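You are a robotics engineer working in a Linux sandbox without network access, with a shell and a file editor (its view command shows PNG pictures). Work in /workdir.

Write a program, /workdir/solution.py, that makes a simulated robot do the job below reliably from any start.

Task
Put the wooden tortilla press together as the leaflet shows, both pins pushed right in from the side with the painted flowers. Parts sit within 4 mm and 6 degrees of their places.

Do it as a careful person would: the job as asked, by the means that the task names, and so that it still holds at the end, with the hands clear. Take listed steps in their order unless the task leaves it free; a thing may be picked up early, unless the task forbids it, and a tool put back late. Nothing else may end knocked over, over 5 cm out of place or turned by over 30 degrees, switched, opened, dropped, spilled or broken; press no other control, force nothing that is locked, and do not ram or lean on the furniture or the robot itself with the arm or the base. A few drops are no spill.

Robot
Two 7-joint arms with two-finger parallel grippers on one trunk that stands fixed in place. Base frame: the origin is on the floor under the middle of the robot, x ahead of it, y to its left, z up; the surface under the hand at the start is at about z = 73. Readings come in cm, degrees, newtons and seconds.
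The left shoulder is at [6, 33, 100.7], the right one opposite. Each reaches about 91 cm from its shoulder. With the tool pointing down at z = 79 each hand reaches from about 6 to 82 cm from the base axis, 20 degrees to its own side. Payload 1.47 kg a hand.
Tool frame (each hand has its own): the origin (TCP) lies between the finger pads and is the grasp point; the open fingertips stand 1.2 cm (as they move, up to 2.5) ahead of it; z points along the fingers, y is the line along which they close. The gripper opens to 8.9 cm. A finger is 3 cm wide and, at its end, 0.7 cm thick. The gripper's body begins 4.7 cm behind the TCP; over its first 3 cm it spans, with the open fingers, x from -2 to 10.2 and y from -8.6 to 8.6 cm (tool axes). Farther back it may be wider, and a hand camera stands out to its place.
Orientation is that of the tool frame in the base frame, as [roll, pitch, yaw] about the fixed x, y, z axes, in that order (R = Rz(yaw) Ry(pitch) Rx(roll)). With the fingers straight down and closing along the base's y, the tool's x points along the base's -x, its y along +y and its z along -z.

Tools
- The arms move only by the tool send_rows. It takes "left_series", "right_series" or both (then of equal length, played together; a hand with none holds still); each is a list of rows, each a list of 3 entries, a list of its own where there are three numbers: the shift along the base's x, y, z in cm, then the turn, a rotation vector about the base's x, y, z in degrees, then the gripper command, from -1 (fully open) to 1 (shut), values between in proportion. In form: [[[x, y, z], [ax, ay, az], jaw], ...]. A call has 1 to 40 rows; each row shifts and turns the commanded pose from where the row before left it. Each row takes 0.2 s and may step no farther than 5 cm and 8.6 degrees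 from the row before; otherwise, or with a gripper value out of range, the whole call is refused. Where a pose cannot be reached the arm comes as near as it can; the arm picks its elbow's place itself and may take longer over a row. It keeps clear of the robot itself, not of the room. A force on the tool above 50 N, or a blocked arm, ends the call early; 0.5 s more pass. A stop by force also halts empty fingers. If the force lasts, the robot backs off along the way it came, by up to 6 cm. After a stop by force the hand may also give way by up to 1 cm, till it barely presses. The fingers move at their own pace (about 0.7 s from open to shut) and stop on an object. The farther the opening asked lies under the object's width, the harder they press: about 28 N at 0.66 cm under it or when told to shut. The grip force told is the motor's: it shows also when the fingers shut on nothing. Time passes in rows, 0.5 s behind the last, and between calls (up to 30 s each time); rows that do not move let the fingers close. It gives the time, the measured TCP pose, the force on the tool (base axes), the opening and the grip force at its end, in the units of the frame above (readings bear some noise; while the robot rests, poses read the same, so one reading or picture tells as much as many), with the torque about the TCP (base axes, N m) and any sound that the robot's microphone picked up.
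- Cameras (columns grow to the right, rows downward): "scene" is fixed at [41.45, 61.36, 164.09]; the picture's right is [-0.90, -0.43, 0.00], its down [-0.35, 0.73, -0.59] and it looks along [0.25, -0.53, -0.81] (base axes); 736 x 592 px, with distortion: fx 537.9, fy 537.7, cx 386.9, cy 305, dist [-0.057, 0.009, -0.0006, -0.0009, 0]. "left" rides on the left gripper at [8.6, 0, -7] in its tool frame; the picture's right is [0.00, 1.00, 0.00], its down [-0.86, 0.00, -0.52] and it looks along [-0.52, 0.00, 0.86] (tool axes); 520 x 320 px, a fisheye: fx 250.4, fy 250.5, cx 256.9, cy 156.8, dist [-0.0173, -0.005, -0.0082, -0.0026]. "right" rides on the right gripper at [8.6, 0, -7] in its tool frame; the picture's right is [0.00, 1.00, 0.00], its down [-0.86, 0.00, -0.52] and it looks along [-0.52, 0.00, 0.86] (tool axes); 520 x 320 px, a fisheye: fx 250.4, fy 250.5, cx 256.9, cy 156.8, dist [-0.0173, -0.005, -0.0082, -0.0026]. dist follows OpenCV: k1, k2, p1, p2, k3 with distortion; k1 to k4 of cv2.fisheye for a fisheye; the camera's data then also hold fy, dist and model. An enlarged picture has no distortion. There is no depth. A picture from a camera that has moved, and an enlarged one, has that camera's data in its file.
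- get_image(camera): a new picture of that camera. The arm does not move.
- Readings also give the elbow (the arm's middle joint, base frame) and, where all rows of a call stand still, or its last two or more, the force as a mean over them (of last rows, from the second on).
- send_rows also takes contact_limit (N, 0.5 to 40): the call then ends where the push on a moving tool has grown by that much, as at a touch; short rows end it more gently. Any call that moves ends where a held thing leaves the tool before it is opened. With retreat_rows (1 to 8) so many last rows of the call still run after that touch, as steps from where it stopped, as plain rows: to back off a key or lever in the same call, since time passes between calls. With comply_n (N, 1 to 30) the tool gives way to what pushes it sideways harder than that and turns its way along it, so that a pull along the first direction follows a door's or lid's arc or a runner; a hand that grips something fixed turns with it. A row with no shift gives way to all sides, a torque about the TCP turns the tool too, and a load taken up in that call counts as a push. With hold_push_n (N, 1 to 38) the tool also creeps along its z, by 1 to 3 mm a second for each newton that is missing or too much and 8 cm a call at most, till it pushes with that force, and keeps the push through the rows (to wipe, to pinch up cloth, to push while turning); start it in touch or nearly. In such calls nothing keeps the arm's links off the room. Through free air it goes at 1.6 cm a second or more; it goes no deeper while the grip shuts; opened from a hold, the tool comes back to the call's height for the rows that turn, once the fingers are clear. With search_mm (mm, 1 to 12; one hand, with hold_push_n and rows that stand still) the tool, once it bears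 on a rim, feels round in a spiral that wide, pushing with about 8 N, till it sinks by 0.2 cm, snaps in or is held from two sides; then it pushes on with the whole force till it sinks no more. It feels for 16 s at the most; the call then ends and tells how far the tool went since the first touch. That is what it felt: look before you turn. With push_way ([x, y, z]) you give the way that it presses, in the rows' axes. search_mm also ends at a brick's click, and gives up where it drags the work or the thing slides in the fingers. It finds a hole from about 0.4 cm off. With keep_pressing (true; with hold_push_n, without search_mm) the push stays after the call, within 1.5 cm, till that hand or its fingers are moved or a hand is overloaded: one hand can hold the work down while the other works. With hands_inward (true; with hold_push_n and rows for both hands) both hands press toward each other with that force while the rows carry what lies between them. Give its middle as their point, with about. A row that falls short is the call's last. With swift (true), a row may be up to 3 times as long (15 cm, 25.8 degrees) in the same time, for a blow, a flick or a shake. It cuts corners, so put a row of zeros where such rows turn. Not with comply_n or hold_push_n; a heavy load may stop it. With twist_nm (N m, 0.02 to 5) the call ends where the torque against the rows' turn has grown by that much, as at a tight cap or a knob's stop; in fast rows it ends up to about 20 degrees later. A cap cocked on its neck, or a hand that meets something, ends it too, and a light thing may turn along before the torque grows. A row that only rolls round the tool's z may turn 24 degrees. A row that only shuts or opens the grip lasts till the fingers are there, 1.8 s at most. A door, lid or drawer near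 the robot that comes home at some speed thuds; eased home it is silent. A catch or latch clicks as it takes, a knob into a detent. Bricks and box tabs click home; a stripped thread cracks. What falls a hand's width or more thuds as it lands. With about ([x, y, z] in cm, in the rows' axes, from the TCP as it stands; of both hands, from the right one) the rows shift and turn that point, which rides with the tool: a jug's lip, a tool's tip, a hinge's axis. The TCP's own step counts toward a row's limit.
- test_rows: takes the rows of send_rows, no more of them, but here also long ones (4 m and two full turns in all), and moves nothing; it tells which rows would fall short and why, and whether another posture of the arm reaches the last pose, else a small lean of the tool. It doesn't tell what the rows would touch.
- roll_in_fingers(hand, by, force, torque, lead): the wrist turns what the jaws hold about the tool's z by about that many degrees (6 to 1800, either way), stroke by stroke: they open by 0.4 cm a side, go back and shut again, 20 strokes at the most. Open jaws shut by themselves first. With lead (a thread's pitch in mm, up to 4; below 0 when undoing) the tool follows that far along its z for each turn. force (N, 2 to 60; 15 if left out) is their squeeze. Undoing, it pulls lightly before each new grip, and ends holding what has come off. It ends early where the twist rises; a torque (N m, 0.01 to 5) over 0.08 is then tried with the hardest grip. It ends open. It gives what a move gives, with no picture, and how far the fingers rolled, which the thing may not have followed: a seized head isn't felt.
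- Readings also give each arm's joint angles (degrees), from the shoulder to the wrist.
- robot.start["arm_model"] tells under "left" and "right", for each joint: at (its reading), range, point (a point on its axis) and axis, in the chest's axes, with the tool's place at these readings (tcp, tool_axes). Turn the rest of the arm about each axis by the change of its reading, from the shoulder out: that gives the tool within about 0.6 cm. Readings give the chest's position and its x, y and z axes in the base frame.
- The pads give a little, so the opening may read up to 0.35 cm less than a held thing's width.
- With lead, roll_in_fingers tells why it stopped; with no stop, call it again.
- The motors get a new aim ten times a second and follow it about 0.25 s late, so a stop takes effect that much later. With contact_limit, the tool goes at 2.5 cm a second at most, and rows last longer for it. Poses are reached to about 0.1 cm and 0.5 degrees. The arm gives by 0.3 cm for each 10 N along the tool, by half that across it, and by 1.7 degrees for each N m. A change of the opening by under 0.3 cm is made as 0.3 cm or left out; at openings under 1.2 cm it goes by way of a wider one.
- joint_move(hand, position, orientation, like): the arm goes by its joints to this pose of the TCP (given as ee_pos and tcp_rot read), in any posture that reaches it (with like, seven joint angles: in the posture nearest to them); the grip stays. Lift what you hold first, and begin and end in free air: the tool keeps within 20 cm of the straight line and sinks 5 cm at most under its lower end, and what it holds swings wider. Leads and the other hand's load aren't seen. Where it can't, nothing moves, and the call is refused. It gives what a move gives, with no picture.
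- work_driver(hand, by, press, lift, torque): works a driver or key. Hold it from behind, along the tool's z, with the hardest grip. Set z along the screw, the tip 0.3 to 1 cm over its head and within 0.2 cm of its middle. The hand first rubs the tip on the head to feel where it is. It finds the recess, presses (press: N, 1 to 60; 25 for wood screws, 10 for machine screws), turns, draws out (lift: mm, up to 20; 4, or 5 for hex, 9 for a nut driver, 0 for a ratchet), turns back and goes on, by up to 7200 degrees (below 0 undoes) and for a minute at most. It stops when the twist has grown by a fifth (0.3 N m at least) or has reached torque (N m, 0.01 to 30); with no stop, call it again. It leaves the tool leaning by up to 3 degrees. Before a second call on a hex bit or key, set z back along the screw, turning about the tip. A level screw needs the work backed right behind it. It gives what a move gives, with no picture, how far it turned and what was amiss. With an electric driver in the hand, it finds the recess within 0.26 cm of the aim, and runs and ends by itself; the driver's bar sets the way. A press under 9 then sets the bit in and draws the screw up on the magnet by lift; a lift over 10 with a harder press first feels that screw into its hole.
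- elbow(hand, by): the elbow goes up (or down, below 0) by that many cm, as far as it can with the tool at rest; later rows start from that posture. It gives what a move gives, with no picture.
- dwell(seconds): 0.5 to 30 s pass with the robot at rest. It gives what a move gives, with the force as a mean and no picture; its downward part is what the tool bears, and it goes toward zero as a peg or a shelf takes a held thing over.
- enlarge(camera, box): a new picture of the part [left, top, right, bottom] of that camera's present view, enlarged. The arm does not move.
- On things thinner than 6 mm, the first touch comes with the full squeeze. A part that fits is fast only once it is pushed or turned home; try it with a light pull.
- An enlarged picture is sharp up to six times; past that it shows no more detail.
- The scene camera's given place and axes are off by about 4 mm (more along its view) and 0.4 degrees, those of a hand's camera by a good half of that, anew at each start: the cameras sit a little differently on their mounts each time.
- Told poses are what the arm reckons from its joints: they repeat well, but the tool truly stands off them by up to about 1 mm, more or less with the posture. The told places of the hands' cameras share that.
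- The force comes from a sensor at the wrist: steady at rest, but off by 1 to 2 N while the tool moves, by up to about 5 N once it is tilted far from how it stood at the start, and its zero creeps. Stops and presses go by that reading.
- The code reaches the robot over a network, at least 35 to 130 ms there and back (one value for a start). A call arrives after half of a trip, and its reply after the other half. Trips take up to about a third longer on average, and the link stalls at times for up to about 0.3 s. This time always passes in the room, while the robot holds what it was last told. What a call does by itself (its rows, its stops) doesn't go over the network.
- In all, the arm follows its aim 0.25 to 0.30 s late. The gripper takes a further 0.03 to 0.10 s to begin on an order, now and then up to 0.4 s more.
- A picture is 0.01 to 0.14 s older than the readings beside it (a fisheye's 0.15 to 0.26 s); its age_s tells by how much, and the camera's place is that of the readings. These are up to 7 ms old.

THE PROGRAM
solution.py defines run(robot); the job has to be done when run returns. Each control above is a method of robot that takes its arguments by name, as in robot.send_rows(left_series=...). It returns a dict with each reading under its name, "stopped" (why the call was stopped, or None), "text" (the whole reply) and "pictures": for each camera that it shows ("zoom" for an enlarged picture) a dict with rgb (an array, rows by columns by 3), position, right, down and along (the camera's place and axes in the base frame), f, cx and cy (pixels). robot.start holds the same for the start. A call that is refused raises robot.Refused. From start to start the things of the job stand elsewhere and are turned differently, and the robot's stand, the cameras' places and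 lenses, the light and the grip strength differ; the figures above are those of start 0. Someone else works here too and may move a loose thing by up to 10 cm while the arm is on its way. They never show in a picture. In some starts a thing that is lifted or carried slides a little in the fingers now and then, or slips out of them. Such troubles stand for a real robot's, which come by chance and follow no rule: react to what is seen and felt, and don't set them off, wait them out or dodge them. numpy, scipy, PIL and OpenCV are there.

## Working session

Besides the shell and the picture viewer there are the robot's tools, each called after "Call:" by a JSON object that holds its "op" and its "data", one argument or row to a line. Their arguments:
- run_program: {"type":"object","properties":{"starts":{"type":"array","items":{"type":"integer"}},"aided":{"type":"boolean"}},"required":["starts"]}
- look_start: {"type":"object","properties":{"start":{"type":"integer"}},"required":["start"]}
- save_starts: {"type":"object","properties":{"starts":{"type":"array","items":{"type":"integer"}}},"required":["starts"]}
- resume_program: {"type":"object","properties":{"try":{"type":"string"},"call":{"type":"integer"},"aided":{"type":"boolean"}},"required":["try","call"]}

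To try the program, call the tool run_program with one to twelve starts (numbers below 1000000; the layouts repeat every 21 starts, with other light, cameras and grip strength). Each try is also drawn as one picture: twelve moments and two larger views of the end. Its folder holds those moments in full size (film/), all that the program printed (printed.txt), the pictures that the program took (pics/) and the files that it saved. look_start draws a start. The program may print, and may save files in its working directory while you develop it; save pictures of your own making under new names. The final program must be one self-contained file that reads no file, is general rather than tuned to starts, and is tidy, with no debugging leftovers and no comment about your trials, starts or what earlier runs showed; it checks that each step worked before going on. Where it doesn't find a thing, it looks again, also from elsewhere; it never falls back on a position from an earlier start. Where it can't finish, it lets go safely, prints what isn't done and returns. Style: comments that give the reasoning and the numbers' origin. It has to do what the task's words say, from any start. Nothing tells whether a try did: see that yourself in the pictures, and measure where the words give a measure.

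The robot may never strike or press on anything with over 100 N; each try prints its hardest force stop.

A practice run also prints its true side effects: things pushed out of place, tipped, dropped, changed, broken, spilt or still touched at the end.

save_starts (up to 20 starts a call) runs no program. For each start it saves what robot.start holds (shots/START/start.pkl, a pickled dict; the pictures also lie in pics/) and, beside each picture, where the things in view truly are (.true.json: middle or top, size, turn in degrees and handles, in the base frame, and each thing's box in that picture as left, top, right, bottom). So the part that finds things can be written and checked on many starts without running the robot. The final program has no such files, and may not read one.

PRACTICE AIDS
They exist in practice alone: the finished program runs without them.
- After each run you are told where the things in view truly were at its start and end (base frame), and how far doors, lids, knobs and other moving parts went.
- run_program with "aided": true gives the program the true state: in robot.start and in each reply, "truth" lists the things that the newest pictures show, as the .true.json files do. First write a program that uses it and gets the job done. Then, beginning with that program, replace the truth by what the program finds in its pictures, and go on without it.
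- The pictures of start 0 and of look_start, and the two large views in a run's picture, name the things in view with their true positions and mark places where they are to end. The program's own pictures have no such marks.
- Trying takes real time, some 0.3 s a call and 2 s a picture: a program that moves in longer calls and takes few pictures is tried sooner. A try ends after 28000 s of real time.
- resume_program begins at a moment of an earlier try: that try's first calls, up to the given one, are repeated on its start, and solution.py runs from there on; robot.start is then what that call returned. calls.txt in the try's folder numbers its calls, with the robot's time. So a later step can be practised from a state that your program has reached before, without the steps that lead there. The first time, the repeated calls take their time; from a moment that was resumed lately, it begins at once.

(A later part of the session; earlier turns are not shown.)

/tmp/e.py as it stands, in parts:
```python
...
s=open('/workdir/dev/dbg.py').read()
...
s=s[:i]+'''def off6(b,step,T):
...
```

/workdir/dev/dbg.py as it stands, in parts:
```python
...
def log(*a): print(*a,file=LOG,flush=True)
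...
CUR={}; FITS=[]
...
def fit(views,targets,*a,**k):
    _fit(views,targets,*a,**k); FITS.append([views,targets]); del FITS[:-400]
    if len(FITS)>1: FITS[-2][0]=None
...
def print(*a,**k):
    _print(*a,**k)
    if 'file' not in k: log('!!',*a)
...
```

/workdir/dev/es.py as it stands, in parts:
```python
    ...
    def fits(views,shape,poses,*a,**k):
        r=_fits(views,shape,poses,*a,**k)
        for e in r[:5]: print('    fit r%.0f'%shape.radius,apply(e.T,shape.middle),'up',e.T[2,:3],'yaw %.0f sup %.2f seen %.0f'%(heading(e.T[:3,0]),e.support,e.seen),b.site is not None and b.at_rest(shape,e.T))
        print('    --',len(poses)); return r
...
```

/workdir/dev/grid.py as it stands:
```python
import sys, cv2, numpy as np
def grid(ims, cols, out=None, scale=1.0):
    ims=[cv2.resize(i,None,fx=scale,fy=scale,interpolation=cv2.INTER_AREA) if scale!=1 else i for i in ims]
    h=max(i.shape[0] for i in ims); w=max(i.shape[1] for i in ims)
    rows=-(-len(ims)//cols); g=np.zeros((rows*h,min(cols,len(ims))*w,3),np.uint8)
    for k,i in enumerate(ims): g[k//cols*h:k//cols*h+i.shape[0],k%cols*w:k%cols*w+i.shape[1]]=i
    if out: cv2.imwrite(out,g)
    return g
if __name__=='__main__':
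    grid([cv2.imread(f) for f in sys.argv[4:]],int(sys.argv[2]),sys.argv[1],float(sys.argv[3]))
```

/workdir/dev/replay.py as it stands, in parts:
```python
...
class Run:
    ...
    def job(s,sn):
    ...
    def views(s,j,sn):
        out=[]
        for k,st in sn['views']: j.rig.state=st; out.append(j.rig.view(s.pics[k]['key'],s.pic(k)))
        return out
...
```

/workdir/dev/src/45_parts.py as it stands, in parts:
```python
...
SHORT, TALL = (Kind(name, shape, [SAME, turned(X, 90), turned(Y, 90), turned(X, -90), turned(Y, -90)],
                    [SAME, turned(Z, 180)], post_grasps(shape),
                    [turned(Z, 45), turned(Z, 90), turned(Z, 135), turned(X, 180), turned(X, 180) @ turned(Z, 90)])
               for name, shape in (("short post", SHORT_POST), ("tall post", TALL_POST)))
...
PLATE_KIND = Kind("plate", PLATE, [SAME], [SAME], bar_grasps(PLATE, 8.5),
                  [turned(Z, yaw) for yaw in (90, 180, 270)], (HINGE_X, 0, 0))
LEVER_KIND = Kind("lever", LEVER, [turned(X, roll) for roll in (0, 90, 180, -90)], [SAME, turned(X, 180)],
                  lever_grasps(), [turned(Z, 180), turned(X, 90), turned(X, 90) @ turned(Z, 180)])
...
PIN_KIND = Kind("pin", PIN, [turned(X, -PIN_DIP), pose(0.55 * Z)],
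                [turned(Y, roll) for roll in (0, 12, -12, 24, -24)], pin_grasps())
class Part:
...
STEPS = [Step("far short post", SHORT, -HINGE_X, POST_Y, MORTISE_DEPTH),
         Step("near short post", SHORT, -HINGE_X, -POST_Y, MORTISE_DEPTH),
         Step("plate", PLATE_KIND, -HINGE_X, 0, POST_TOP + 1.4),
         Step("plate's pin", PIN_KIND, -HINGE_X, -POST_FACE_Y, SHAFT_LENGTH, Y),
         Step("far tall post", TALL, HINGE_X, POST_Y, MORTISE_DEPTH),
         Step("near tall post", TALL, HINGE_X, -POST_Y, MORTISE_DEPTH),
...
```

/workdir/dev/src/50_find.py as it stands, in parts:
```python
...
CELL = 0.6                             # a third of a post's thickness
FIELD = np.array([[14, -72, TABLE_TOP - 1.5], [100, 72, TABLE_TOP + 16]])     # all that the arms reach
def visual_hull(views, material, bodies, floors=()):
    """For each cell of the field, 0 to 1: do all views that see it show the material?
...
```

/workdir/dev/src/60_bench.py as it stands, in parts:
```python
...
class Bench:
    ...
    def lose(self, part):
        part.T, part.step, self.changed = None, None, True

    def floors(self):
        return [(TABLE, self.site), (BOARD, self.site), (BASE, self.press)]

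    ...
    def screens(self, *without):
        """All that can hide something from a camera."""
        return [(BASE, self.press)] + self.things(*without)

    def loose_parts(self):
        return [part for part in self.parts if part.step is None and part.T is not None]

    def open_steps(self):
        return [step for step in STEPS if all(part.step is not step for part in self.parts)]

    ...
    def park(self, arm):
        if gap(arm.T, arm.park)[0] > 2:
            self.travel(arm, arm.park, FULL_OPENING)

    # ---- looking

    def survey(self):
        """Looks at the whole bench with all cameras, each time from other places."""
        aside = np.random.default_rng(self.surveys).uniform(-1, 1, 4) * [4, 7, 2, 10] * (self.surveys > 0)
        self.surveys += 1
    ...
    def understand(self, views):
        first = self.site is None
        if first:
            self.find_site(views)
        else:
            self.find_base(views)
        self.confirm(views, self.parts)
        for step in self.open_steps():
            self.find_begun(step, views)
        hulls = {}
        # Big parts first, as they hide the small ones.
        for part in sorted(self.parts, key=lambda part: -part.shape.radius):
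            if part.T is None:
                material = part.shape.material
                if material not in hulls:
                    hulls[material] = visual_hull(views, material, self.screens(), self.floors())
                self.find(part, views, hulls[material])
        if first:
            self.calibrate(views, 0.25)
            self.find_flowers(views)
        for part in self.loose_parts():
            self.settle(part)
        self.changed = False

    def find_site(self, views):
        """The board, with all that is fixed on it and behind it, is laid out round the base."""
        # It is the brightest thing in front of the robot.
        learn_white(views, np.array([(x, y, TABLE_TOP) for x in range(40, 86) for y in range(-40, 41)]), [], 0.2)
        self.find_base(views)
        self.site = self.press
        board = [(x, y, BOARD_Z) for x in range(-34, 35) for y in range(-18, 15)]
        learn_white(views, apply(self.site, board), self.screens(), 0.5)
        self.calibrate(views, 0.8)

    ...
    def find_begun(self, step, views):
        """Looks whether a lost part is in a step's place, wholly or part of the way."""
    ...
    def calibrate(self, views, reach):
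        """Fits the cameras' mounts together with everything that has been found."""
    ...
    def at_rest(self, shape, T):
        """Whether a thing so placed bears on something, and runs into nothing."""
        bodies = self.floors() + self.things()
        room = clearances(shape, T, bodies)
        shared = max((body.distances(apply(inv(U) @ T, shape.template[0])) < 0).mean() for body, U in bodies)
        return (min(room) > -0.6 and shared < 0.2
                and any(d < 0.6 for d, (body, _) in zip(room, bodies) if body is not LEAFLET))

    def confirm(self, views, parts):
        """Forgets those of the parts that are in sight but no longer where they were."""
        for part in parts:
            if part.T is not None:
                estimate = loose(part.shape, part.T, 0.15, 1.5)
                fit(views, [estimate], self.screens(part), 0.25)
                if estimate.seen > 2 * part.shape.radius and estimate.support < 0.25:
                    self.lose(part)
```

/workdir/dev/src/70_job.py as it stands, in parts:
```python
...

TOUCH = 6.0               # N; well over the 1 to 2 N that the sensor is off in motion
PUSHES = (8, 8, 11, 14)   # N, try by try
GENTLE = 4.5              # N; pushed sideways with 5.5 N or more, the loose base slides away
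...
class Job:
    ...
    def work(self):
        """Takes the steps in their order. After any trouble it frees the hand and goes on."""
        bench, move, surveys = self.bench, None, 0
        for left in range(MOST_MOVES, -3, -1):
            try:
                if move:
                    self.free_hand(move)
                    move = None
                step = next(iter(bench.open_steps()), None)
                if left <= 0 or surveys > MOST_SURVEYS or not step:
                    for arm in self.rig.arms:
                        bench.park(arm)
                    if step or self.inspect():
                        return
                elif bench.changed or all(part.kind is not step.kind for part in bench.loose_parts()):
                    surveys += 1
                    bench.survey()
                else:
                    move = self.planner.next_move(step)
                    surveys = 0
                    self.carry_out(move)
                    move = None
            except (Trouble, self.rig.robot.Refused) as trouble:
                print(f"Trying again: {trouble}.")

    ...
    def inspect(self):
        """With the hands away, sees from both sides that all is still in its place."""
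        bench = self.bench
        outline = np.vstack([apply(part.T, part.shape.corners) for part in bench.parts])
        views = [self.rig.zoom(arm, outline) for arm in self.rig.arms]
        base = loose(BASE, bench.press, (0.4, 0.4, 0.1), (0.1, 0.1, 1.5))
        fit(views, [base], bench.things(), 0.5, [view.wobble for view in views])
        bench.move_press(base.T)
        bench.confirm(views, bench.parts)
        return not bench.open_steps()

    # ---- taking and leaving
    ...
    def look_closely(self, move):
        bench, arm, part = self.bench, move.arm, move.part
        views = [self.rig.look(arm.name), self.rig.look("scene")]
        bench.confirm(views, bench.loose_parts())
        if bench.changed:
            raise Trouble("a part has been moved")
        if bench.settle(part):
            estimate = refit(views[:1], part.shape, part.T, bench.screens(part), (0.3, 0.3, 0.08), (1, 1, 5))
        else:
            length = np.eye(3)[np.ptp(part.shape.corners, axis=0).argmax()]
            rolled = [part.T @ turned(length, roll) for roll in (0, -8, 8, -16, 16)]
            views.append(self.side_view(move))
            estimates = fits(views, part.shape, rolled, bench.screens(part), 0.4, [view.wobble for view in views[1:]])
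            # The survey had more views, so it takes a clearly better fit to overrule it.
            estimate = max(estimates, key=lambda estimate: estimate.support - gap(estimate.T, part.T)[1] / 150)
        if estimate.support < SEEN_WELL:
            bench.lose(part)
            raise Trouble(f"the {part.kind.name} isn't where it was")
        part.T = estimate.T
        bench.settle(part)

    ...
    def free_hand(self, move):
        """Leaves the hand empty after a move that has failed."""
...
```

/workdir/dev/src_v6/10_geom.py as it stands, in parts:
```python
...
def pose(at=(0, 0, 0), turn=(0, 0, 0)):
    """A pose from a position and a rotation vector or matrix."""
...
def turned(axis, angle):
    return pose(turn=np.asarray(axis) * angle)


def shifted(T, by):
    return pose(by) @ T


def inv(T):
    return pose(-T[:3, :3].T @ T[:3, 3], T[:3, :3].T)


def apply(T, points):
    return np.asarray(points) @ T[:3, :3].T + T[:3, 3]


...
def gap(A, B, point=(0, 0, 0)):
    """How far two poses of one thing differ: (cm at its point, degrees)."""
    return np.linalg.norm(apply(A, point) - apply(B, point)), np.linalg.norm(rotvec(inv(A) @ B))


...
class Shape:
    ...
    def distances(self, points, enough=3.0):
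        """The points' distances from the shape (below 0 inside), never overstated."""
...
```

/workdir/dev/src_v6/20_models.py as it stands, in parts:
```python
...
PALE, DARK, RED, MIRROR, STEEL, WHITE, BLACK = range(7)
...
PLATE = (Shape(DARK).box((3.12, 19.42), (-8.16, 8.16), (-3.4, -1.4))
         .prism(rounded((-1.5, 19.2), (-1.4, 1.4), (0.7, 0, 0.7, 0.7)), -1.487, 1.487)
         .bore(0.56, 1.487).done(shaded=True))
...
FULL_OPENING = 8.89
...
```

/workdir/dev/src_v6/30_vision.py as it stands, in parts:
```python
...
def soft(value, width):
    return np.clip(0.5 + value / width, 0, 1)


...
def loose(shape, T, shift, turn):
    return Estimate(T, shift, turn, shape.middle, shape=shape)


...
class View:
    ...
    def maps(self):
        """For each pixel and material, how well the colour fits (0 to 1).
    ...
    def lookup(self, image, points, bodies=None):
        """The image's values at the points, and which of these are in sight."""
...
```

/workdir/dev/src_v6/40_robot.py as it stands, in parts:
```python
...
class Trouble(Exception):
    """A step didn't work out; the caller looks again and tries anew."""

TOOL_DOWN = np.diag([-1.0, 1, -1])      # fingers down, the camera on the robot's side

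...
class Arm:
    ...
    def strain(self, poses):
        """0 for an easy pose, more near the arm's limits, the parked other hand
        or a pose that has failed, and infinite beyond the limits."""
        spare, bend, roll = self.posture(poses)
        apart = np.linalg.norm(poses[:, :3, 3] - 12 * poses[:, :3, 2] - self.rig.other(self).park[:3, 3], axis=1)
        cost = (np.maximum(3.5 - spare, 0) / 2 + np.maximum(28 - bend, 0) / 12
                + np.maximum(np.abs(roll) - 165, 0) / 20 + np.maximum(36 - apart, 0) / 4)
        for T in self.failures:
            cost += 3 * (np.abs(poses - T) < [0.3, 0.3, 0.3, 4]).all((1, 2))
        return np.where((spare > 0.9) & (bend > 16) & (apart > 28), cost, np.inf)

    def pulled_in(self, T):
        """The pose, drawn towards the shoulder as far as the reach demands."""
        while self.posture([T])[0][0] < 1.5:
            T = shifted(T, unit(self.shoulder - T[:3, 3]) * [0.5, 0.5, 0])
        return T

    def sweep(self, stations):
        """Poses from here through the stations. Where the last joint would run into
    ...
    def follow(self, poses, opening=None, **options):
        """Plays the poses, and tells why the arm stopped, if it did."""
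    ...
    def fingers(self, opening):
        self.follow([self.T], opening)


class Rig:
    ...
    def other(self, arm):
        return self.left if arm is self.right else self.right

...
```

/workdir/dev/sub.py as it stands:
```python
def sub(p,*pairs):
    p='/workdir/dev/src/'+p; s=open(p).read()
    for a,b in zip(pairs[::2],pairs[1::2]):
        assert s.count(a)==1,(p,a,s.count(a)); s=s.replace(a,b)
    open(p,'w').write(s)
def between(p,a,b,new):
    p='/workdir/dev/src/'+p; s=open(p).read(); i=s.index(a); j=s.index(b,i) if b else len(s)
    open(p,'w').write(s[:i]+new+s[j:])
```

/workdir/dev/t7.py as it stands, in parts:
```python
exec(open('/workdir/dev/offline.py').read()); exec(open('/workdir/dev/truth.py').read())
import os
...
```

```bash
cd /workdir && cat > /tmp/e4.py <<'EOF'
import sys; sys.path.insert(0,'/workdir/dev')
from sub import *
between('60_bench.py','''        self.confirm(views, self.parts)
        for step in self.open_steps():''','''        if first:
            self.calibrate(views, 0.25)''','''        self.confirm(views, self.loose_parts())
        self.find_missing(views)
        # Only now the parts in the press, as one that has fallen may be hiding them.
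        if not self.confirm(views, [part for part in self.parts if part.step]):
            self.find_missing(views)
''')
sub('60_bench.py','''    def find_site(self, views):''','''    def find_missing(self, views):
        for step in self.open_steps():
            self.find_begun(step, views)
        hulls = {}
        # Big parts first, as they hide the small ones.
        for part in sorted(self.parts, key=lambda part: -part.shape.radius):
            if part.T is None:
                material = part.shape.material
                if material not in hulls:
                    hulls[material] = visual_hull(views, material, self.screens(), self.floors())
                self.find(part, views, hulls[material])

    def find_site(self, views):''',
'''        """Forgets those of the parts that are in sight but no longer where they were."""
        for part in parts:
            if part.T is not None:
                estimate = loose(part.shape, part.T, 0.15, 1.5)
                fit(views, [estimate], self.screens(part), 0.25)
                if estimate.seen > 2 * part.shape.radius and estimate.support < 0.25:
                    self.lose(part)
''','''        """Tells whether the parts are where they were, and forgets those that are seen not to be."""
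        for part in parts:
            estimate = loose(part.shape, part.T, 0.15, 1.5)
            fit(views, [estimate], self.screens(part), 0.25)
            if estimate.seen > 2 * part.shape.radius and estimate.support < 0.25:
                self.lose(part)
        return all(part.T is not None for part in parts)
''','''        if gap(arm.T, arm.park)[0] > 2:
            self.travel(arm, arm.park, FULL_OPENING)
''','''        if gap(arm.T, arm.park)[0] > 2:
            try:
                self.travel(arm, arm.park, FULL_OPENING)
            except Trouble:
                # Hemmed in by the robot itself, the arm can still feel its way out, as near the line as it gets.
                arm.follow(arm.sweep([shifted(arm.T, (arm.park - arm.T)[2, 3] * Z), arm.park]), contact_limit=TOUCH)
                raise
''')
sub('70_job.py','''        bench.confirm(views, bench.loose_parts())
        if bench.changed:
''','''        if not bench.confirm(views, bench.loose_parts()):
''','''        bench.confirm(views, bench.parts)
        return not bench.open_steps()
''','''        return bench.confirm(views, bench.parts)
''','''                    self.free_hand(move)
                    move = None
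''','''                    self.free_hand(move)
                    bench.park(move.arm)
                    move = None
''','''TOUCH = 6.0               # N; well over the 1 to 2 N that the sensor is off in motion
''','')
sub('40_robot.py','''TOOL_DOWN = np''','''TOUCH = 6.0                             # N; well over the 1 to 2 N that the sensor is off in motion
TOOL_DOWN = np''',
'''        """0 for an easy pose, more near the arm's limits, the parked other hand
        or a pose that has failed, and infinite beyond the limits."""''','''        """0 for an easy pose, more near the arm's limits, the other arm's shoulder
        and parked hand or a pose that has failed, and infinite beyond the limits."""''',
'''        apart = np.linalg.norm(poses[:, :3, 3] - 12 * poses[:, :3, 2] - self.rig.other(self).park[:3, 3], axis=1)
''','''        other, tcp, z = self.rig.other(self), poses[:, :3, 3], poses[:, :3, 2]
        apart = np.minimum(np.linalg.norm(tcp - 12 * z - other.park[:3, 3], axis=1),
                           np.linalg.norm(tcp - self.ALONG * z - other.shoulder, axis=1))
''')
EOF
python3 /tmp/e4.py && cat > dev/x_plate.py <<'EOF'

# ======================= DEV ONLY: drops one kind over the base, again and again =======================
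_travel=Bench.travel; DROP={'n':0}
def travel(self,arm,goal,opening=None):
    if 'rng' not in DROP: DROP['rng']=np.random.default_rng(int(abs(self.rig.robot.start['left_ee_pos'][0])*1000)+SEED)
    rng=DROP['rng']; part=arm.load; m=CUR.get('move')
    if part and part.kind is KIND and m.step and not getattr(m,'dropped',0) and DROP['n']<TIMES:
        m.dropped=1; DROP['n']+=1
        off=rng.uniform(-1,1,3)*[3,0,0]+[0,rng.uniform(-2,14),2]; s=rng.choice([.15,.6,1])
        T=arm.pulled_in(pose(goal[:3,3]+off*[s,s,1],turned(Z,s*rng.uniform(-45,45))[:3,:3]@goal[:3,:3]))
        try: _travel(self,arm,T)
        except Trouble: pass
        arm.fingers(min(arm.opening+1.5,8)); arm.follow([arm.T]*4); arm.fingers(0)
        log('== DELIBERATE DROP',part.kind.name,arm.T[:3,3])
        raise Trouble('dropped')
    return _travel(self,arm,goal,opening)
Bench.travel=travel
_find=Bench.find
def find(self,part,views,hull):
    _find(self,part,views,hull)
    t=next((t for t in self.rig.robot.truth if part.kind.name in t['name']),None)
    if part.T is None and part.kind is KIND and t:
        P=[pose(t['centre'],Z*(t['yaw']+f))@turned(apply(turned(Z,a),X),t.get('tilt') or 14)@pose(-part.shape.middle) for a in range(0,360,30) for f in (0,180)]
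        e=fits(views,part.shape,P,self.screens())[0]; part.T=e.T
        log('!! FINDER FAILED; from truth sup %.2f'%e.support,'rest',self.at_rest(part.shape,e.T),t)
Bench.find=find
SEED=0; KIND=PLATE_KIND; TIMES=5; del STEPS[3:]
_init=Bench.__init__
def init(self,rig):
    _init(self,rig); self.parts+=[Part(k) for k in (PIN_KIND,TALL,TALL,LEVER_KIND,PIN_KIND)]
Bench.__init__=init
EOF
python3 dev/build.py dev/dbg.py dev/x_plate.py; export OMP_NUM_THREADS=1 OPENBLAS_NUM_THREADS=1; timeout 550 python3 dev/t7.py 0 1 2 8 12 16 | cut -c1-250
```

```text
{'short post': 732, 'tall post': 732, 'plate': 146, 'lever': 422, 'pin': 34} 4385
0: sh L1.9 w2 t20/20; sh>(40,5) R5.6 w2 t30/30; sh L0.3 w2 t10/10; pl>(40,2) L3.9 w3 t10/10; pl L0.8 w3 t5/5; pi L0.9 w2 t15/15; ta R1.7 w3 t10/10; ta R1.7 w3 t20/20; le R2.9 w3 t15/15; pi R1.2 w2 t5/5; 3s
1: sh>(40,5) R3.1 w2 t10/10; sh L0.4 w2 t10/10; sh R3.8 w3 t30/30; pl L0.8 w3 t5/5; pi L0.9 w2 t15/15; ta R1.7 w3 t10/10; ta R4.2 w3 t30/30; le L2.5 w3 t25/25; pi R1.2 w2 t5/5; 6s
2: sh L1.5 w2 t30/30; sh>(35,-2) R3.1 w2 t10/10; sh L0.3 w2 t10/10; pl L0.2 w3 t0/0; pi L0.9 w2 t10/10; ta R0.8 w2 t10/10; ta R2.9 w3 t20/20; le L0.7 w3 t0/0; pi L1.1 w2 t5/5; 3s
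8: sh R2.1 w3 t20/20; sh>(36,-14) R14.1 w3 t30/30; sh>(35,24) R7.3 w3 t40/50; sh L0.3 w2 t10/10; pl L0.2 w3 t0/0; pi R1.4 w2 t0/12; ta R0.1 w2 t10/10; ta R1.9 w2 t20/20; le R0.5 w3 t0/0; pi R1.8 w2 t0/0; 6s
12: sh>(35,5) R2.6 w2 t0/0; sh L0.1 w2 t10/10; sh R2.3 w3 t20/20; pl L0.2 w3 t0/0; pi L0.9 w2 t10/10; ta R0.1 w2 t10/10; ta R1.7 w2 t30/30; le L1.0 w3 t5/5; pi R1.3 w2 t0/0; 3s
16: sh R3.5 w3 t40/40; sh R2.6 w3 t20/20; pl L1.5 w3 t15/15; pi L1.2 w2 t10/10; ta R1.2 w2 t20/20; ta R0.3 w2 t10/10; le R2.4 w3 t20/20; pi R1.6 w2 t5/5; 4s
```

Call:
{"op": "run_program", "data": {
  "starts": [3,9,13,17],
  "aided": true
}}

```text
start 3: the program ran to its end; ended at 943 s after 514 calls; force stops 0; side effects: none; picture: runs/023_start3/film.png
truly, at the start (base frame, cm): short post middle [65.2, -18.0, 77.6], turned -172.0 degrees; short post middle [72.2, -35.3, 77.6], turned -37.0 degrees; tall post middle [65.7, -33.7, 79.0], turned -112.0 degrees; tall post middle [71.1, -19.7, 79.0], turned -14.0 degrees; wooden press plate middle [65.9, 26.3, 76.3], turned 0.0 degrees; wooden press lever middle [41.4, -1.9, 74.3], turned 99.0 degrees; press pin middle [54.1, -20.3, 75.6], turned -90.0 degrees; press pin middle [54.1, -27.3, 75.6], turned -90.0 degrees; wooden press base middle [65.7, -0.2, 75.6], turned -90.0 degrees; press board middle [63.7, -0.2, 74.3], turned -90.0 degrees
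truly, at the end (base frame, cm): short post middle [68.2, 11.0, 78.5], turned -90.0 degrees; short post middle [63.2, 11.0, 78.5], turned 90.0 degrees; tall post middle [65.7, -33.7, 79.0], turned -112.0 degrees; tall post middle [71.1, -19.7, 79.0], turned -14.0 degrees; wooden press plate middle [65.7, 2.1, 79.7], turned -90.0 degrees; wooden press lever middle [41.4, -1.9, 74.3], turned 99.0 degrees; press pin middle [54.1, -20.3, 75.6], turned -90.0 degrees; press pin middle [54.1, -27.3, 75.6], turned -90.0 degrees; coconut bar middle [39.0, 69.1, 73.9], turned -175.0 degrees; milk fudge middle [53.0, 70.1, 73.9], turned 176.0 degrees; pink gift box right inner wall middle [42.0, 76.8, 73.1], turned to 0.0 degrees (shut 90.0, open 0.0)
truly, parts that move: pink gift box right inner wall turns from 90 (shut) to 0 (open) degrees: 0 at the start, 0 to 0 on the way, 0 at the end; pink gift box right wall top turns from 90 (shut) to 0 (open) degrees: 0 at the start, 0 to 0 on the way, 0 at the end; pink gift box right lid wing turns from 90 (shut) to 0 (open) degrees: 0 at the start, 0 to 0 on the way, 0 at the end
Trying again: the plate has slipped out.
Trying again: dropped.
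Trying again: dropped.
Trying again: dropped.
Trying again: dropped.
Trying again: dropped.
The press is together.

start 9: the program ran to its end; ended at 877 s after 464 calls; force stops 0; side effects: none; picture: runs/023_start9/film.png
truly, at the start (base frame, cm): short post middle [71.5, -25.0, 77.6], turned 88.0 degrees; short post middle [74.3, -38.8, 77.6], turned 149.0 degrees; tall post middle [80.4, -31.8, 79.0], turned 35.0 degrees; tall post middle [77.3, -21.7, 79.0], turned 79.0 degrees; wooden press plate middle [67.3, 26.5, 76.3], turned 41.0 degrees; wooden press lever middle [47.3, 10.1, 75.2], turned -78.0 degrees; press pin middle [54.1, -25.3, 75.6], turned -90.0 degrees; press pin middle [54.1, -32.3, 75.6], turned -90.0 degrees; wooden press base middle [65.7, -5.2, 75.6], turned -90.0 degrees
truly, at the end (base frame, cm): short post middle [63.2, 6.1, 78.5], turned 90.0 degrees; short post middle [68.2, 6.1, 78.5], turned -90.0 degrees; tall post middle [80.4, -31.8, 79.0], turned 35.0 degrees; tall post middle [77.3, -21.7, 79.0], turned 79.0 degrees; wooden press plate middle [65.8, -2.9, 79.7], turned -90.0 degrees; wooden press lever middle [47.3, 10.1, 75.2], turned -77.0 degrees; press pin middle [54.1, -25.3, 75.6], turned -90.0 degrees; press pin middle [54.1, -32.3, 75.6], turned -90.0 degrees; coconut bar middle [39.0, 64.1, 73.9], turned -175.0 degrees; pink gift box right inner wall middle [42.0, 71.8, 73.1], turned to 0.0 degrees (shut 90.0, open 0.0); milk fudge middle [53.0, 65.1, 73.9], turned 176.0 degrees; pink gift box right outer wall middle [42.0, 77.4, 73.1], turned to -0.0 degrees (shut 90.0, open 0.0)
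truly, parts that move: pink gift box right inner wall turns from 90 (shut) to 0 (open) degrees: 0 at the start, 0 to 0 on the way, 0 at the end; pink gift box right wall top turns from 90 (shut) to 0 (open) degrees: 0 at the start, 0 to 0 on the way, 0 at the end; pink gift box right front ear turns from 90 (shut) to 0 (open) degrees: -0 at the start, -0 to -0 on the way, -0 at the end; pink gift box right outer wall turns from 90 (shut) to 0 (open) degrees: -0 at the start, -0 to -0 on the way, -0 at the end; pink gift box right lid wing turns from 90 (shut) to 0 (open) degrees: 0 at the start, 0 to 0 on the way, 0 at the end; pink gift box right back ear turns from 90 (shut) to 0 (open) degrees: 0 at the start, 0 to 0 on the way, 0 at the end
Trying again: dropped.
Trying again: dropped.
Trying again: dropped.
Trying again: the right arm stopped on its way: stopped in row 3 (right hand): the held thing left the tool; the commanded pose is now the measured one.
Trying again: dropped.
Trying again: dropped.
The press is together.

start 13: the program ran to its end; ended at 866 s after 469 calls; force stops 0; side effects: none; picture: runs/023_start13/film.png
truly, at the start (base frame, cm): short post middle [67.7, -25.2, 77.6], turned -90.0 degrees; short post middle [63.2, -41.8, 77.6], turned -12.0 degrees; tall post middle [69.0, -40.5, 79.0], turned 8.0 degrees; tall post middle [78.2, -15.2, 79.0], turned 169.0 degrees; wooden press plate middle [66.6, 30.3, 76.3], turned -57.0 degrees; wooden press lever middle [42.3, -4.0, 74.8], turned 65.0 degrees; press pin middle [54.1, -25.3, 75.6], turned -90.0 degrees; press pin middle [54.1, -32.3, 75.6], turned -90.0 degrees; wooden press base middle [65.7, -5.2, 75.6], turned -90.0 degrees; press board middle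 [63.7, -5.2, 74.3], turned -90.0 degrees
truly, at the end (base frame, cm): short post middle [68.2, 6.1, 78.6], turned 90.0 degrees; short post middle [63.2, 6.1, 78.5], turned -90.0 degrees; tall post middle [69.0, -40.5, 79.0], turned 8.0 degrees; tall post middle [78.2, -15.2, 79.0], turned 169.0 degrees; wooden press plate middle [65.8, -2.9, 79.7], turned -90.0 degrees; wooden press lever middle [42.3, -4.0, 74.8], turned 65.0 degrees; press pin middle [54.1, -25.3, 75.6], turned -90.0 degrees; press pin middle [54.1, -32.3, 75.6], turned -90.0 degrees; coconut bar middle [39.0, 64.1, 73.9], turned -175.0 degrees; pink gift box right inner wall middle [42.0, 71.8, 73.1], turned to 0.0 degrees (shut 90.0, open 0.0); milk fudge middle [53.0, 65.1, 73.9], turned 176.0 degrees; pink gift box right wall top middle [42.0, 74.6, 73.1], turned to 0.0 degrees (shut 90.0, open 0.0); pink gift box right front ear middle [34.2, 77.9, 73.1], turned to -0.0 degrees (shut 90.0, open 0.0); pink gift box right outer wall middle [42.0, 77.4, 73.1], turned to -0.0 degrees (shut 90.0, open 0.0)
truly, parts that move: pink gift box right inner wall turns from 90 (shut) to 0 (open) degrees: 0 at the start, 0 to 0 on the way, 0 at the end; pink gift box right wall top turns from 90 (shut) to 0 (open) degrees: 0 at the start, 0 to 0 on the way, 0 at the end; pink gift box right front ear turns from 90 (shut) to 0 (open) degrees: -0 at the start, -0 to -0 on the way, -0 at the end; pink gift box right outer wall turns from 90 (shut) to 0 (open) degrees: -0 at the start, -0 to -0 on the way, -0 at the end; pink gift box right lid wing turns from 90 (shut) to 0 (open) degrees: 0 at the start, 0 to 0 on the way, 0 at the end; pink gift box right back ear turns from 90 (shut) to 0 (open) degrees: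 0 at the start, 0 to 0 on the way, 0 at the end
Trying again: dropped.
Trying again: dropped.
Trying again: dropped.
Trying again: dropped.
Trying again: dropped.
The press is together.

start 17: the program ran to its end; ended at 988 s after 537 calls; force stops 0; side effects: none; picture: runs/023_start17/film.png
truly, at the start (base frame, cm): short post middle [79.1, -6.6, 77.6], turned -52.0 degrees; short post middle [71.8, -29.3, 77.6], turned -128.0 degrees; tall post middle [66.9, -32.3, 79.0], turned 33.0 degrees; tall post middle [75.2, -20.2, 79.0], turned -90.0 degrees; wooden press plate middle [66.9, 32.4, 76.3], turned 118.0 degrees; wooden press lever middle [43.9, 7.1, 74.8], turned 83.0 degrees; press pin middle [54.1, -20.3, 75.6], turned -90.0 degrees; press pin middle [54.1, -27.3, 75.6], turned -90.0 degrees; wooden press base middle [65.7, -0.2, 75.6], turned -90.0 degrees; press board middle [63.7, -0.2, 74.3], turned -90.0 degrees
truly, at the end (base frame, cm): short post middle [68.2, 11.1, 78.5], turned -90.0 degrees; short post middle [63.2, 11.1, 78.5], turned -90.0 degrees; tall post middle [66.9, -32.3, 79.0], turned 33.0 degrees; tall post middle [75.2, -20.2, 79.0], turned -90.0 degrees; wooden press plate middle [65.7, 2.1, 79.7], turned -90.0 degrees; wooden press lever middle [43.9, 7.1, 74.8], turned 83.0 degrees; press pin middle [54.1, -20.3, 75.6], turned -90.0 degrees; press pin middle [54.1, -27.3, 75.6], turned -90.0 degrees; coconut bar middle [39.0, 69.1, 73.9], turned -175.0 degrees; milk fudge middle [53.0, 70.1, 73.9], turned 176.0 degrees
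truly, parts that move: pink gift box right inner wall turns from 90 (shut) to 0 (open) degrees: 0 at the start, 0 to 0 on the way, 0 at the end; pink gift box right wall top turns from 90 (shut) to 0 (open) degrees: 0 at the start, 0 to 0 on the way, 0 at the end; pink gift box right lid wing turns from 90 (shut) to 0 (open) degrees: 0 at the start, 0 to 0 on the way, 0 at the end
Trying again: dropped.
Trying again: dropped.
Trying again: dropped.
Trying again: dropped.
Trying again: the plate has slipped out.
Trying again: dropped.
The press is together.
```

```bash
cd /workdir; for s in 3 9 13 17; do echo "--- $s"; grep "FINDER\|^== survey\|^   plate\|^== plate\|short post LOST" runs/023_start$s/log.txt | sed 's/ d0.*jpg//; s/{.name.*//' | cut -c1-120 | awk '/^== survey/{printf "\n"} {printf "%s |", $0}' | tail -n +3 | sed 's/from \[[^]]*\] to \[[^]]*\]//g; s/  */ /g; s/== //g'; echo; done
```

```text
--- 3
survey 2 base [65.72 -0.2 77.27] -89.9 | plate [65.87 26.28 76.27] tilt 0 sup 0.83 err [-0.03 -0.02 -0.03] |plate: plate left cost 0.7 w3.0 final tilt 0 |
survey 3 base [65.7 -0.19 77.27] -90.0 | plate [65.62 25.37 76.27] tilt 0 sup 0.77 err [-0.08 0.07 -0.03] |plate: plate left cost 0.2 w3.0 final tilt 0 |
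survey 4 base [65.71 -0.22 77.27] -90.0 | plate [63.51 3.32 83.65] tilt 11 sup 0.46 err [-0.09 -0.18 0.55] |plate: plate left cost 0.3 w3.0 final tilt 11 |plate: plate left cost 0.4 w3.0 final tilt 11 |!! FINDER FAILED; from truth sup 0.75 rest False |
survey 5 base [65.72 -0.22 77.27] -89.9 | plate [66.19 3.09 81.45] tilt 10 sup 0.45 err [-0.01 0.09 -0.05] |plate: plate left cost 0.7 w3.0 final tilt 0 |
survey 6 base [65.74 -0.21 77.27] -89.9 | plate [70.32 21.71 79.64] tilt 31 sup 0.79 err [-0.08 0.01 -0.06] |plate: plate left cost 1.0 w3.0 final tilt 26 |
survey 7 base [65.72 -0.22 77.27] -90.0 | plate [69.88 20.97 79.84] tilt 32 sup 0.76 err [-0.02 -0.03 -0.06] |plate: plate left cost 3.9 w3.0 final tilt 32 |
--- 9
survey 2 base [65.71 -5.33 77.27] -89.9 | plate [64.94 -1.66 83.07] tilt 20 sup 0.28 err [ 0.04 -0.06 -0.03] |plate: plate right cost 0.5 w3.0 final tilt 20 |!! FINDER FAILED; from truth sup 0.77 rest False |
survey 3 base [65.67 -5.33 77.27] -89.7 | plate [63.1 1.84 83.78] tilt 23 sup 0.20 err [-0. -0.06 -0.02] |plate: plate right cost 0.6 w3.0 final tilt 23 |!! FINDER FAILED; from truth sup 0.78 rest False |
survey 4 base [65.68 -5.32 77.27] -89.8 | plate [62.85 1.84 83.78] tilt 23 sup 0.19 err [-0.05 -0.06 0.08] |plate: plate right cost 0.6 w3.0 final tilt 23 |!! FINDER FAILED; from truth sup 0.69 rest False |
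survey 5 base [65.69 -5.33 77.27] -89.9 | plate [65.18 -2.08 81.46] tilt 10 sup 0.41 err [-0.02 -0.08 -0.04] |plate: plate right cost 0.3 w3.0 final tilt 10 |
survey 6 base [65.71 -5.34 77.27] -89.9 | plate [44.5 -3.49 77.87] tilt 15 sup 0.79 err [ 0. -0.19 -0.03] |plate: plate left cost 1.0 w3.0 final tilt 15 |
--- 13
survey 2 base [65.81 -5.2 77.33] -89.7 | plate [65.73 -2.57 81.47] tilt 10 sup 0.41 err [0.13 0.03 0.07] |plate: plate right cost 0.3 w3.0 final tilt 10 |!! FINDER FAILED; from truth sup 0.70 rest False |
survey 3 base [65.77 -5.2 77.33] -89.7 | plate [65.97 -2.73 81.49] tilt 10 sup 0.42 err [0.07 0.07 0.09] |plate: plate right cost 0.3 w3.0 final tilt 10 |!! FINDER FAILED; from truth sup 0.73 rest False |
survey 4 base [65.79 -5.19 77.33] -89.8 | plate [66.32 0.45 83.41] tilt 21 sup 0.26 err [0.02 0.05 0.11] |plate: plate right cost 0.5 w3.0 final tilt 21 |!! FINDER FAILED; from truth sup 0.73 rest False |
survey 5 base [65.78 -5.2 77.33] -89.7 | plate [65.45 -2.29 81.49] tilt 10 sup 0.41 err [ 0.05 0.01 -0.01] |plate: plate right cost 0.3 w3.0 final tilt 10 |!! FINDER FAILED; from truth sup 0.71 rest False |
survey 6 base [65.79 -5.2 77.33] -89.9 | plate [65.84 -1.64 81.59] tilt 11 sup 0.40 err [ 0.04 -0.04 0.09] |plate: plate right cost 0.3 w3.0 final tilt 11 |
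--- 17
survey 2 base [65.7 -0.25 77.32] -90.0 | plate [62.28 4.73 83.32] tilt 21 sup 0.22 err [-0.02 -0.07 0.02] |plate: plate left cost 0.4 w3.0 final tilt 16 |!! FINDER FAILED; from truth sup 0.66 rest False |
survey 3 base [65.72 -0.26 77.32] -90.2 | plate [67.58 5.57 83.58] tilt 18 sup 0.39 err [-0.02 -0.03 -0.02] |plate: plate right cost 1.0 w3.0 final tilt 22 |!! FINDER FAILED; from truth sup 0.66 rest False |
survey 4 base [65.71 -0.25 77.32] -90.2 | plate [64.39 2.38 81.46] tilt 10 sup 0.37 err [-0.01 -0.02 -0.04] |plate: plate left cost 0.3 w3.0 final tilt 5 |!! FINDER FAILED; from truth sup 0.67 rest False |
survey 5 base [65.72 -0.25 77.32] -90.1 | plate [65.28 3.27 81.55] tilt 11 sup 0.39 err [-0.02 -0.03 0.05] |plate: plate left cost 0.5 w3.0 final tilt 6 |!! FINDER FAILED; from truth sup 0.69 rest False |
survey 6 base [65.73 -0.26 77.32] -90.1 | plate [65.52 3.2 81.55] tilt 11 sup 0.41 err [ 0.02 -0. 0.05] |plate: plate left cost 0.6 w3.0 final tilt 6 |!! FINDER FAILED; from truth sup 0.68 rest False |
survey 7 base [65.69 -0.25 77.32] -90.1 | plate [65.65 3.65 79.72] tilt 0 sup 0.47 err [-0.05 -0.05 0.02] |plate: plate left cost 0.2 w3.0 final tilt 0 |
```

```bash
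cd /workdir && cat > dev/pf.py <<'EOF'
# test set for the plate finder
exec(open('/workdir/dev/replay.py').read())
def cases():
    for name in ('023_start3','023_start9','023_start13','023_start17','022_start2'):
        R=Run(name); S=R.snaps; k=0
        for i,sn in enumerate(S):
            if sn['kind']!='survey': continue
            k+=1
            if k==1 or sn['parts'][2][0] is not None: continue
            nx=[s for s in S[i+1:] if s['kind']=='load'][0]
            yield f'{name[4:]}/{k}',R,sn,nx['move'][6]
def load(R,sn):
    j,_=R.job(sn); return j.bench,R.views(j,sn)
EOF
cat > /tmp/x1.py <<'EOF'
exec(open('/workdir/dev/pf.py').read())
C=list(cases()); print([c[0] for c in C])
n,R,sn,T=C[7]; b,V=load(R,sn); print(n,apply(T,PLATE.middle))
ims=[]
for v in [V[1],V[3],V[4],V[8]]:
    g=np.log(v.image.mean(2)+10); e=np.hypot(cv2.Sobel(g,-1,1,0),cv2.Sobel(g,-1,0,1))/8
    ims.append(np.hstack([v.picture['rgb'][:,:,::-1],cv2.cvtColor((e/0.08*255).clip(0,255).astype(np.uint8),8)]))
cv2.imwrite('/tmp/a.png',np.vstack(ims))
EOF
export OMP_NUM_THREADS=1 OPENBLAS_NUM_THREADS=1; python3 /tmp/x1.py
```

```text
['start3/2', 'start3/3', 'start3/4', 'start3/5', 'start3/6', 'start3/7', 'start9/2', 'start9/3', 'start9/4', 'start9/5', 'start9/6', 'start13/2', 'start13/3', 'start13/4', 'start13/5', 'start13/6', 'start17/2', 'start17/3', 'start17/4', 'start17/5', 'start17/6', 'start17/7', 'start2/2']
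start9/3 [63.25  1.81 83.8 ]
```

View /tmp/a.png

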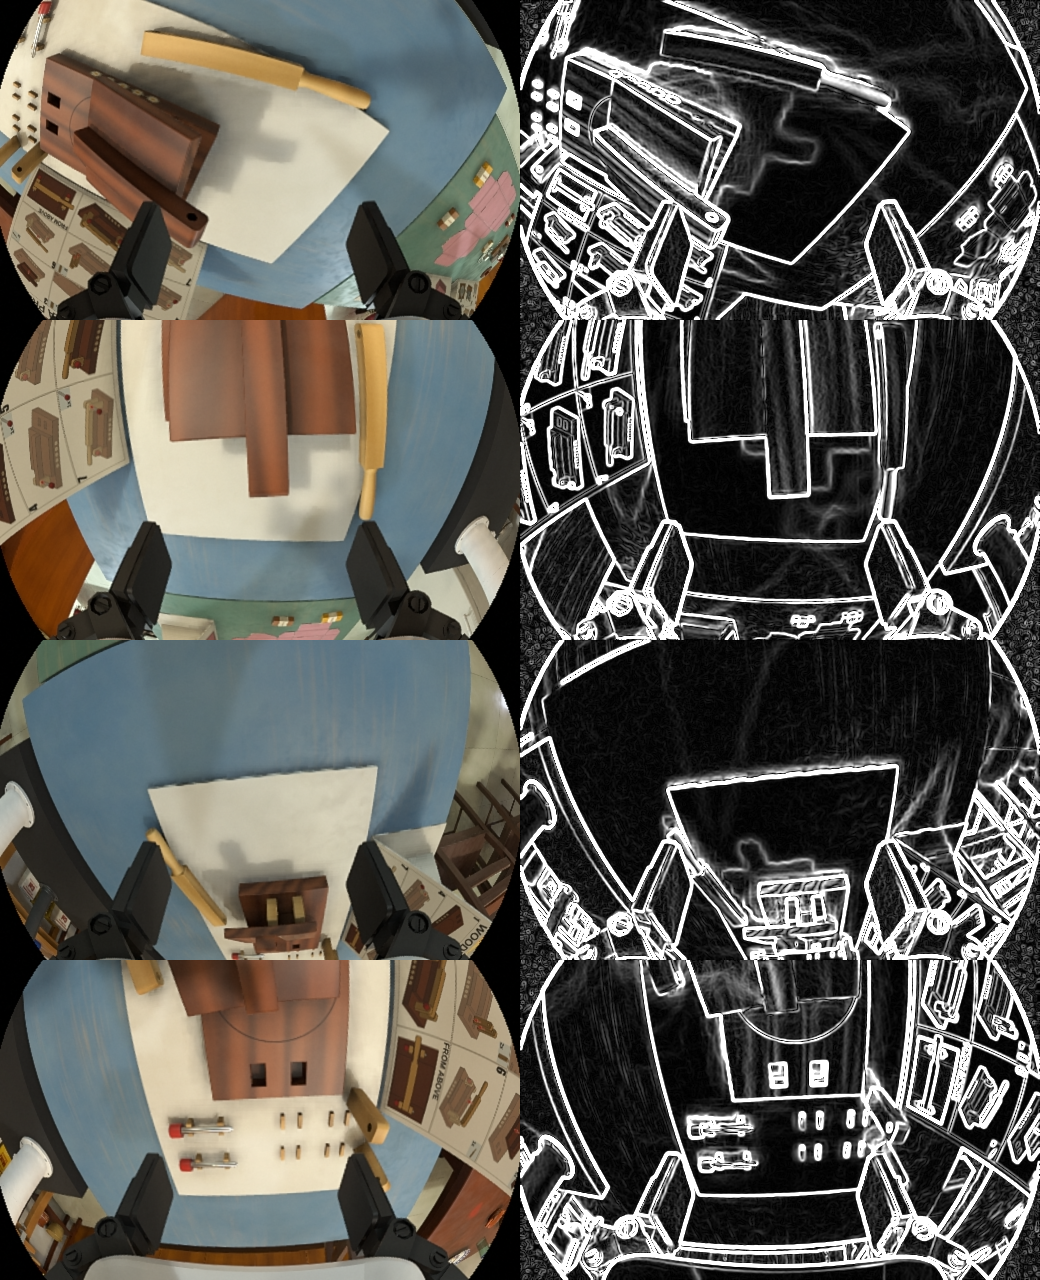

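```bash
cd /workdir && cat > /tmp/x2.py <<'EOF'
exec(open('/workdir/dev/pf.py').read())
from scipy import ndimage
out=[]
for n,R,sn,T in cases():
    b,V=load(R,sn); bodies=b.screens()
    size=np.ceil((FIELD[1]-FIELD[0])/CELL).astype(int)
    A=visual_hull(V,DARK,bodies,b.floors())
    lo=np.floor((apply(T,PLATE.middle)-[25,25,20]-FIELD[0])/CELL).astype(int).clip(0); hi=np.minimum(lo+84,size)
    idx=np.indices(hi-lo).reshape(3,-1).T+lo; P=FIELD[0]+CELL*idx
    vals=[];seens=[];edges=[]
    for v in V:
        val,seen=v.lookup(v.maps[DARK],P,bodies); vals.append(val); seens.append(seen)
        g=np.log(v.image.mean(2)+10); e=cv2.morphologyEx(g,cv2.MORPH_GRADIENT,np.ones((5,5)))
        e=soft(e-0.25,0.3)*cv2.dilate(v.maps[DARK],np.ones((5,5)))
        edges.append(v.lookup(e,P)[0])
    vals,seens,edges=map(np.array,(vals,seens,edges))
    B=np.zeros(size,np.float32); E=B.copy(); K=B.copy()
    B[tuple(idx.T)]=np.minimum((vals*seens).sum(0)/3,1)*np.exp(-0.5*((1-vals)*seens).sum(0))
    E[tuple(idx.T)]=(edges*seens).sum(0)/(seens.sum(0)+2)
    K[tuple(idx.T)]=np.min([s.distances(apply(inv(U),P),2) for s,U in bodies+b.floors()],0)
    out.append((n,T,A.astype(np.float16),B.astype(np.float16),E.astype(np.float16),K.astype(np.float16))); print(n,end=' ',flush=True)
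pickle.dump(out,open('/tmp/vols.pkl','wb'))
EOF
export OMP_NUM_THREADS=1 OPENBLAS_NUM_THREADS=1; time timeout 550 python3 /tmp/x2.py
cat > /tmp/x3.py <<'EOF'
exec(open('/workdir/dev/lib.py').read())
D=pickle.load(open('/tmp/vols.pkl','rb'))
rows=[]
for k in (7,11,17):
    n,T,A,B,E,K=D[k]; c=((apply(T,PLATE.middle)-FIELD[0])/CELL).astype(int); r=[]
    for vol in (A,B,E):
        vol=vol.astype(np.float32)
        r.append(np.vstack([vol[c[0]-25:c[0]+25,c[1]-30:c[1]+30,c[2]-1],vol[c[0]+5,c[1]-30:c[1]+30,::-1].T,vol[c[0],c[1]-30:c[1]+30,::-1].T]))
    rows.append(np.hstack(r))
cv2.imwrite('/tmp/a.png',cv2.resize((np.hstack(rows)*255).astype(np.uint8),None,fx=3,fy=3,interpolation=0))
EOF
python3 /tmp/x3.py
```

```text
start3/2 start3/3 start3/4 start3/5 start3/6 start3/7 start9/2 start9/3 start9/4 start9/5 start9/6 start13/2 start13/3 start13/4 start13/5 start13/6 start17/2 start17/3 start17/4 start17/5 start17/6 start17/7 start2/2 
real	0m48.664s
user	0m46.368s
sys	0m2.255s
```

View /tmp/a.png

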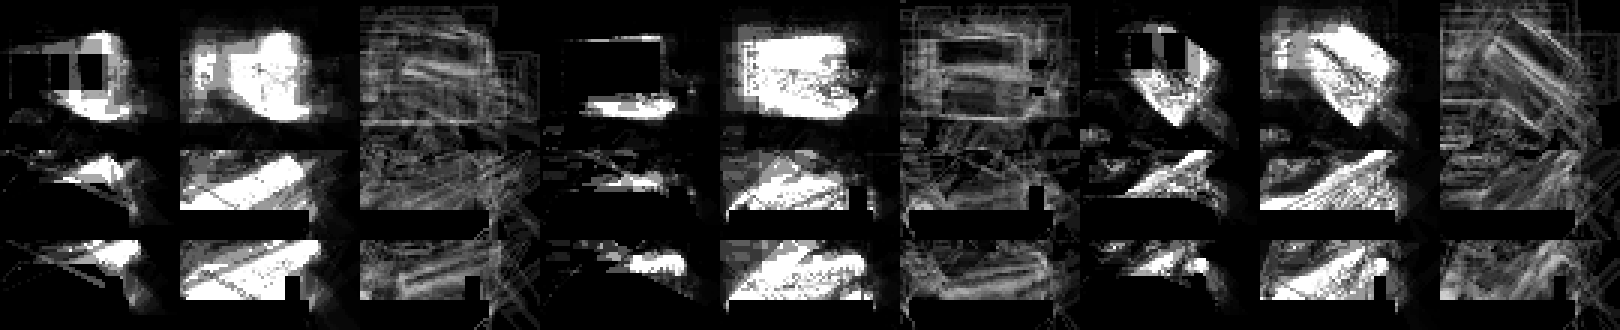

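```bash
cd /workdir && cat > /tmp/x4.py <<'EOF'
exec(open('/workdir/dev/lib.py').read())
from scipy import ndimage
D=pickle.load(open('/tmp/vols.pkl','rb')); shape=PLATE
inside,around=shape.template
up=np.maximum(shape.face_a[:,2],shape.face_b[:,2])>.9
sharp=(np.abs((shape.face_a*shape.face_b).sum(1))<.5)&shape.face_b.any(1)
edge=shape.points[sharp&up]; alledge=shape.points[sharp]
rng=np.random.default_rng(0); edge=edge[rng.permutation(len(edge))[:80]]; alledge=alledge[rng.permutation(len(alledge))[:120]]
def search(terms,cells,N=60000,rounds=6):
    rng=np.random.default_rng(0)
    def poses(x):
        R=Rotation.from_euler('xyz',x[:,3:],degrees=True).as_matrix().astype(np.float32); return R,x[:,:3].astype(np.float32)
    def score(x):
        R,t=poses(x); s=0
        for vol,pts,w in terms:
            I=np.rint((np.einsum('nij,kj->nki',R,(pts-shape.middle).astype(np.float32),optimize=True)+t[:,None]-FIELD[0].astype(np.float32))/CELL).astype(np.int32)
            s=s+w*vol.ravel()[np.ravel_multi_index(np.moveaxis(I,2,0),vol.shape,mode='clip')].mean(1)
        return s
    x=np.c_[FIELD[0]+CELL*cells[rng.integers(len(cells),size=N)],rng.normal(0,14,(N,2)),rng.uniform(0,360,N)]
    s=np.concatenate([score(c) for c in np.array_split(x,10)]); keep=np.argsort(-s)[:400]; x,s=x[keep],s[keep]
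    for sp in np.geomspace(1.2,.15,40):
        y=x[:,None]+rng.normal(0,sp,(len(x),8,6))*[1,1,.6,4,4,5]; sy=score(y.reshape(-1,6)).reshape(len(x),-1); k=sy.argmax(1); b=sy.max(1)>s
        x[b]=y[np.arange(len(x)),k][b]; s[b]=sy.max(1)[b]
    o=np.argsort(-s); R,t=poses(x[o]); return [pose(t[i],R[i].astype(float))@pose(-shape.middle) for i in range(len(o))],s[o]
def rank(P,T):
    seen=[]
    for Q in P:
        if any(gap(Q,U,shape.middle)[0]<1.2 and gap(Q,U)[1]<7 for U in seen): continue
        seen.append(Q); d,a=gap(Q,T,shape.middle)
        if d<1.2 and a<6: return len(seen)
        if len(seen)>30: break
    return '-'
for name in sys.argv[1:]:
    o=[]; t0=time.time()
    for n,T,A,B,E,K in D:
        A,B,E,K=[v.astype(np.float32) for v in (A,B,E,K)]; B=B*(K>0); H=(E-ndimage.uniform_filter(E,5))*(K>.3)
        cells=np.argwhere(B>.5)
        terms={'B':[(B,inside[:60],1),(B,around[:80],-1)],'BE':[(B,inside[:60],1),(H,edge,3)],'BEa':[(B,inside[:60],1),(H,alledge,4)],
          'BAE':[(B,inside[:60],1),(A,around[:80],-.5),(H,edge,4)],'BE6':[(B,inside[:60],1),(H,edge,7)],'BBE':[(B,inside[:60],1),(B,around[:80],-.5),(H,edge,5)]}[name]
        o.append(rank(search(terms,cells,30000)[0],T))
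    print(name,*o,'%.0fs'%(time.time()-t0),flush=True)
EOF
export OMP_NUM_THREADS=1 OPENBLAS_NUM_THREADS=1; (timeout 550 python3 /tmp/x4.py B BE BEa > /tmp/o1 2>&1 & timeout 550 python3 /tmp/x4.py BAE BE6 BBE > /tmp/o2 2>&1; wait); cat /tmp/o1 /tmp/o2
```

```text
B 3 - - - - 13 - - - - - - - - - - - - - - - - - 11s
BE 2 2 1 1 1 1 1 1 1 1 1 1 1 1 1 1 1 1 1 1 1 1 1 10s
BEa 1 1 1 1 1 1 1 1 1 1 1 1 1 1 1 1 1 1 1 1 1 2 1 13s
BAE 1 2 2 1 1 1 1 1 1 1 1 2 1 1 1 1 1 1 1 1 1 1 - 14s
BE6 2 2 1 1 1 1 1 1 2 1 1 1 1 1 1 1 1 1 1 1 1 1 1 10s
BBE 1 2 1 1 1 1 2 1 2 1 1 1 1 1 1 1 1 1 1 1 1 1 1 14s
```

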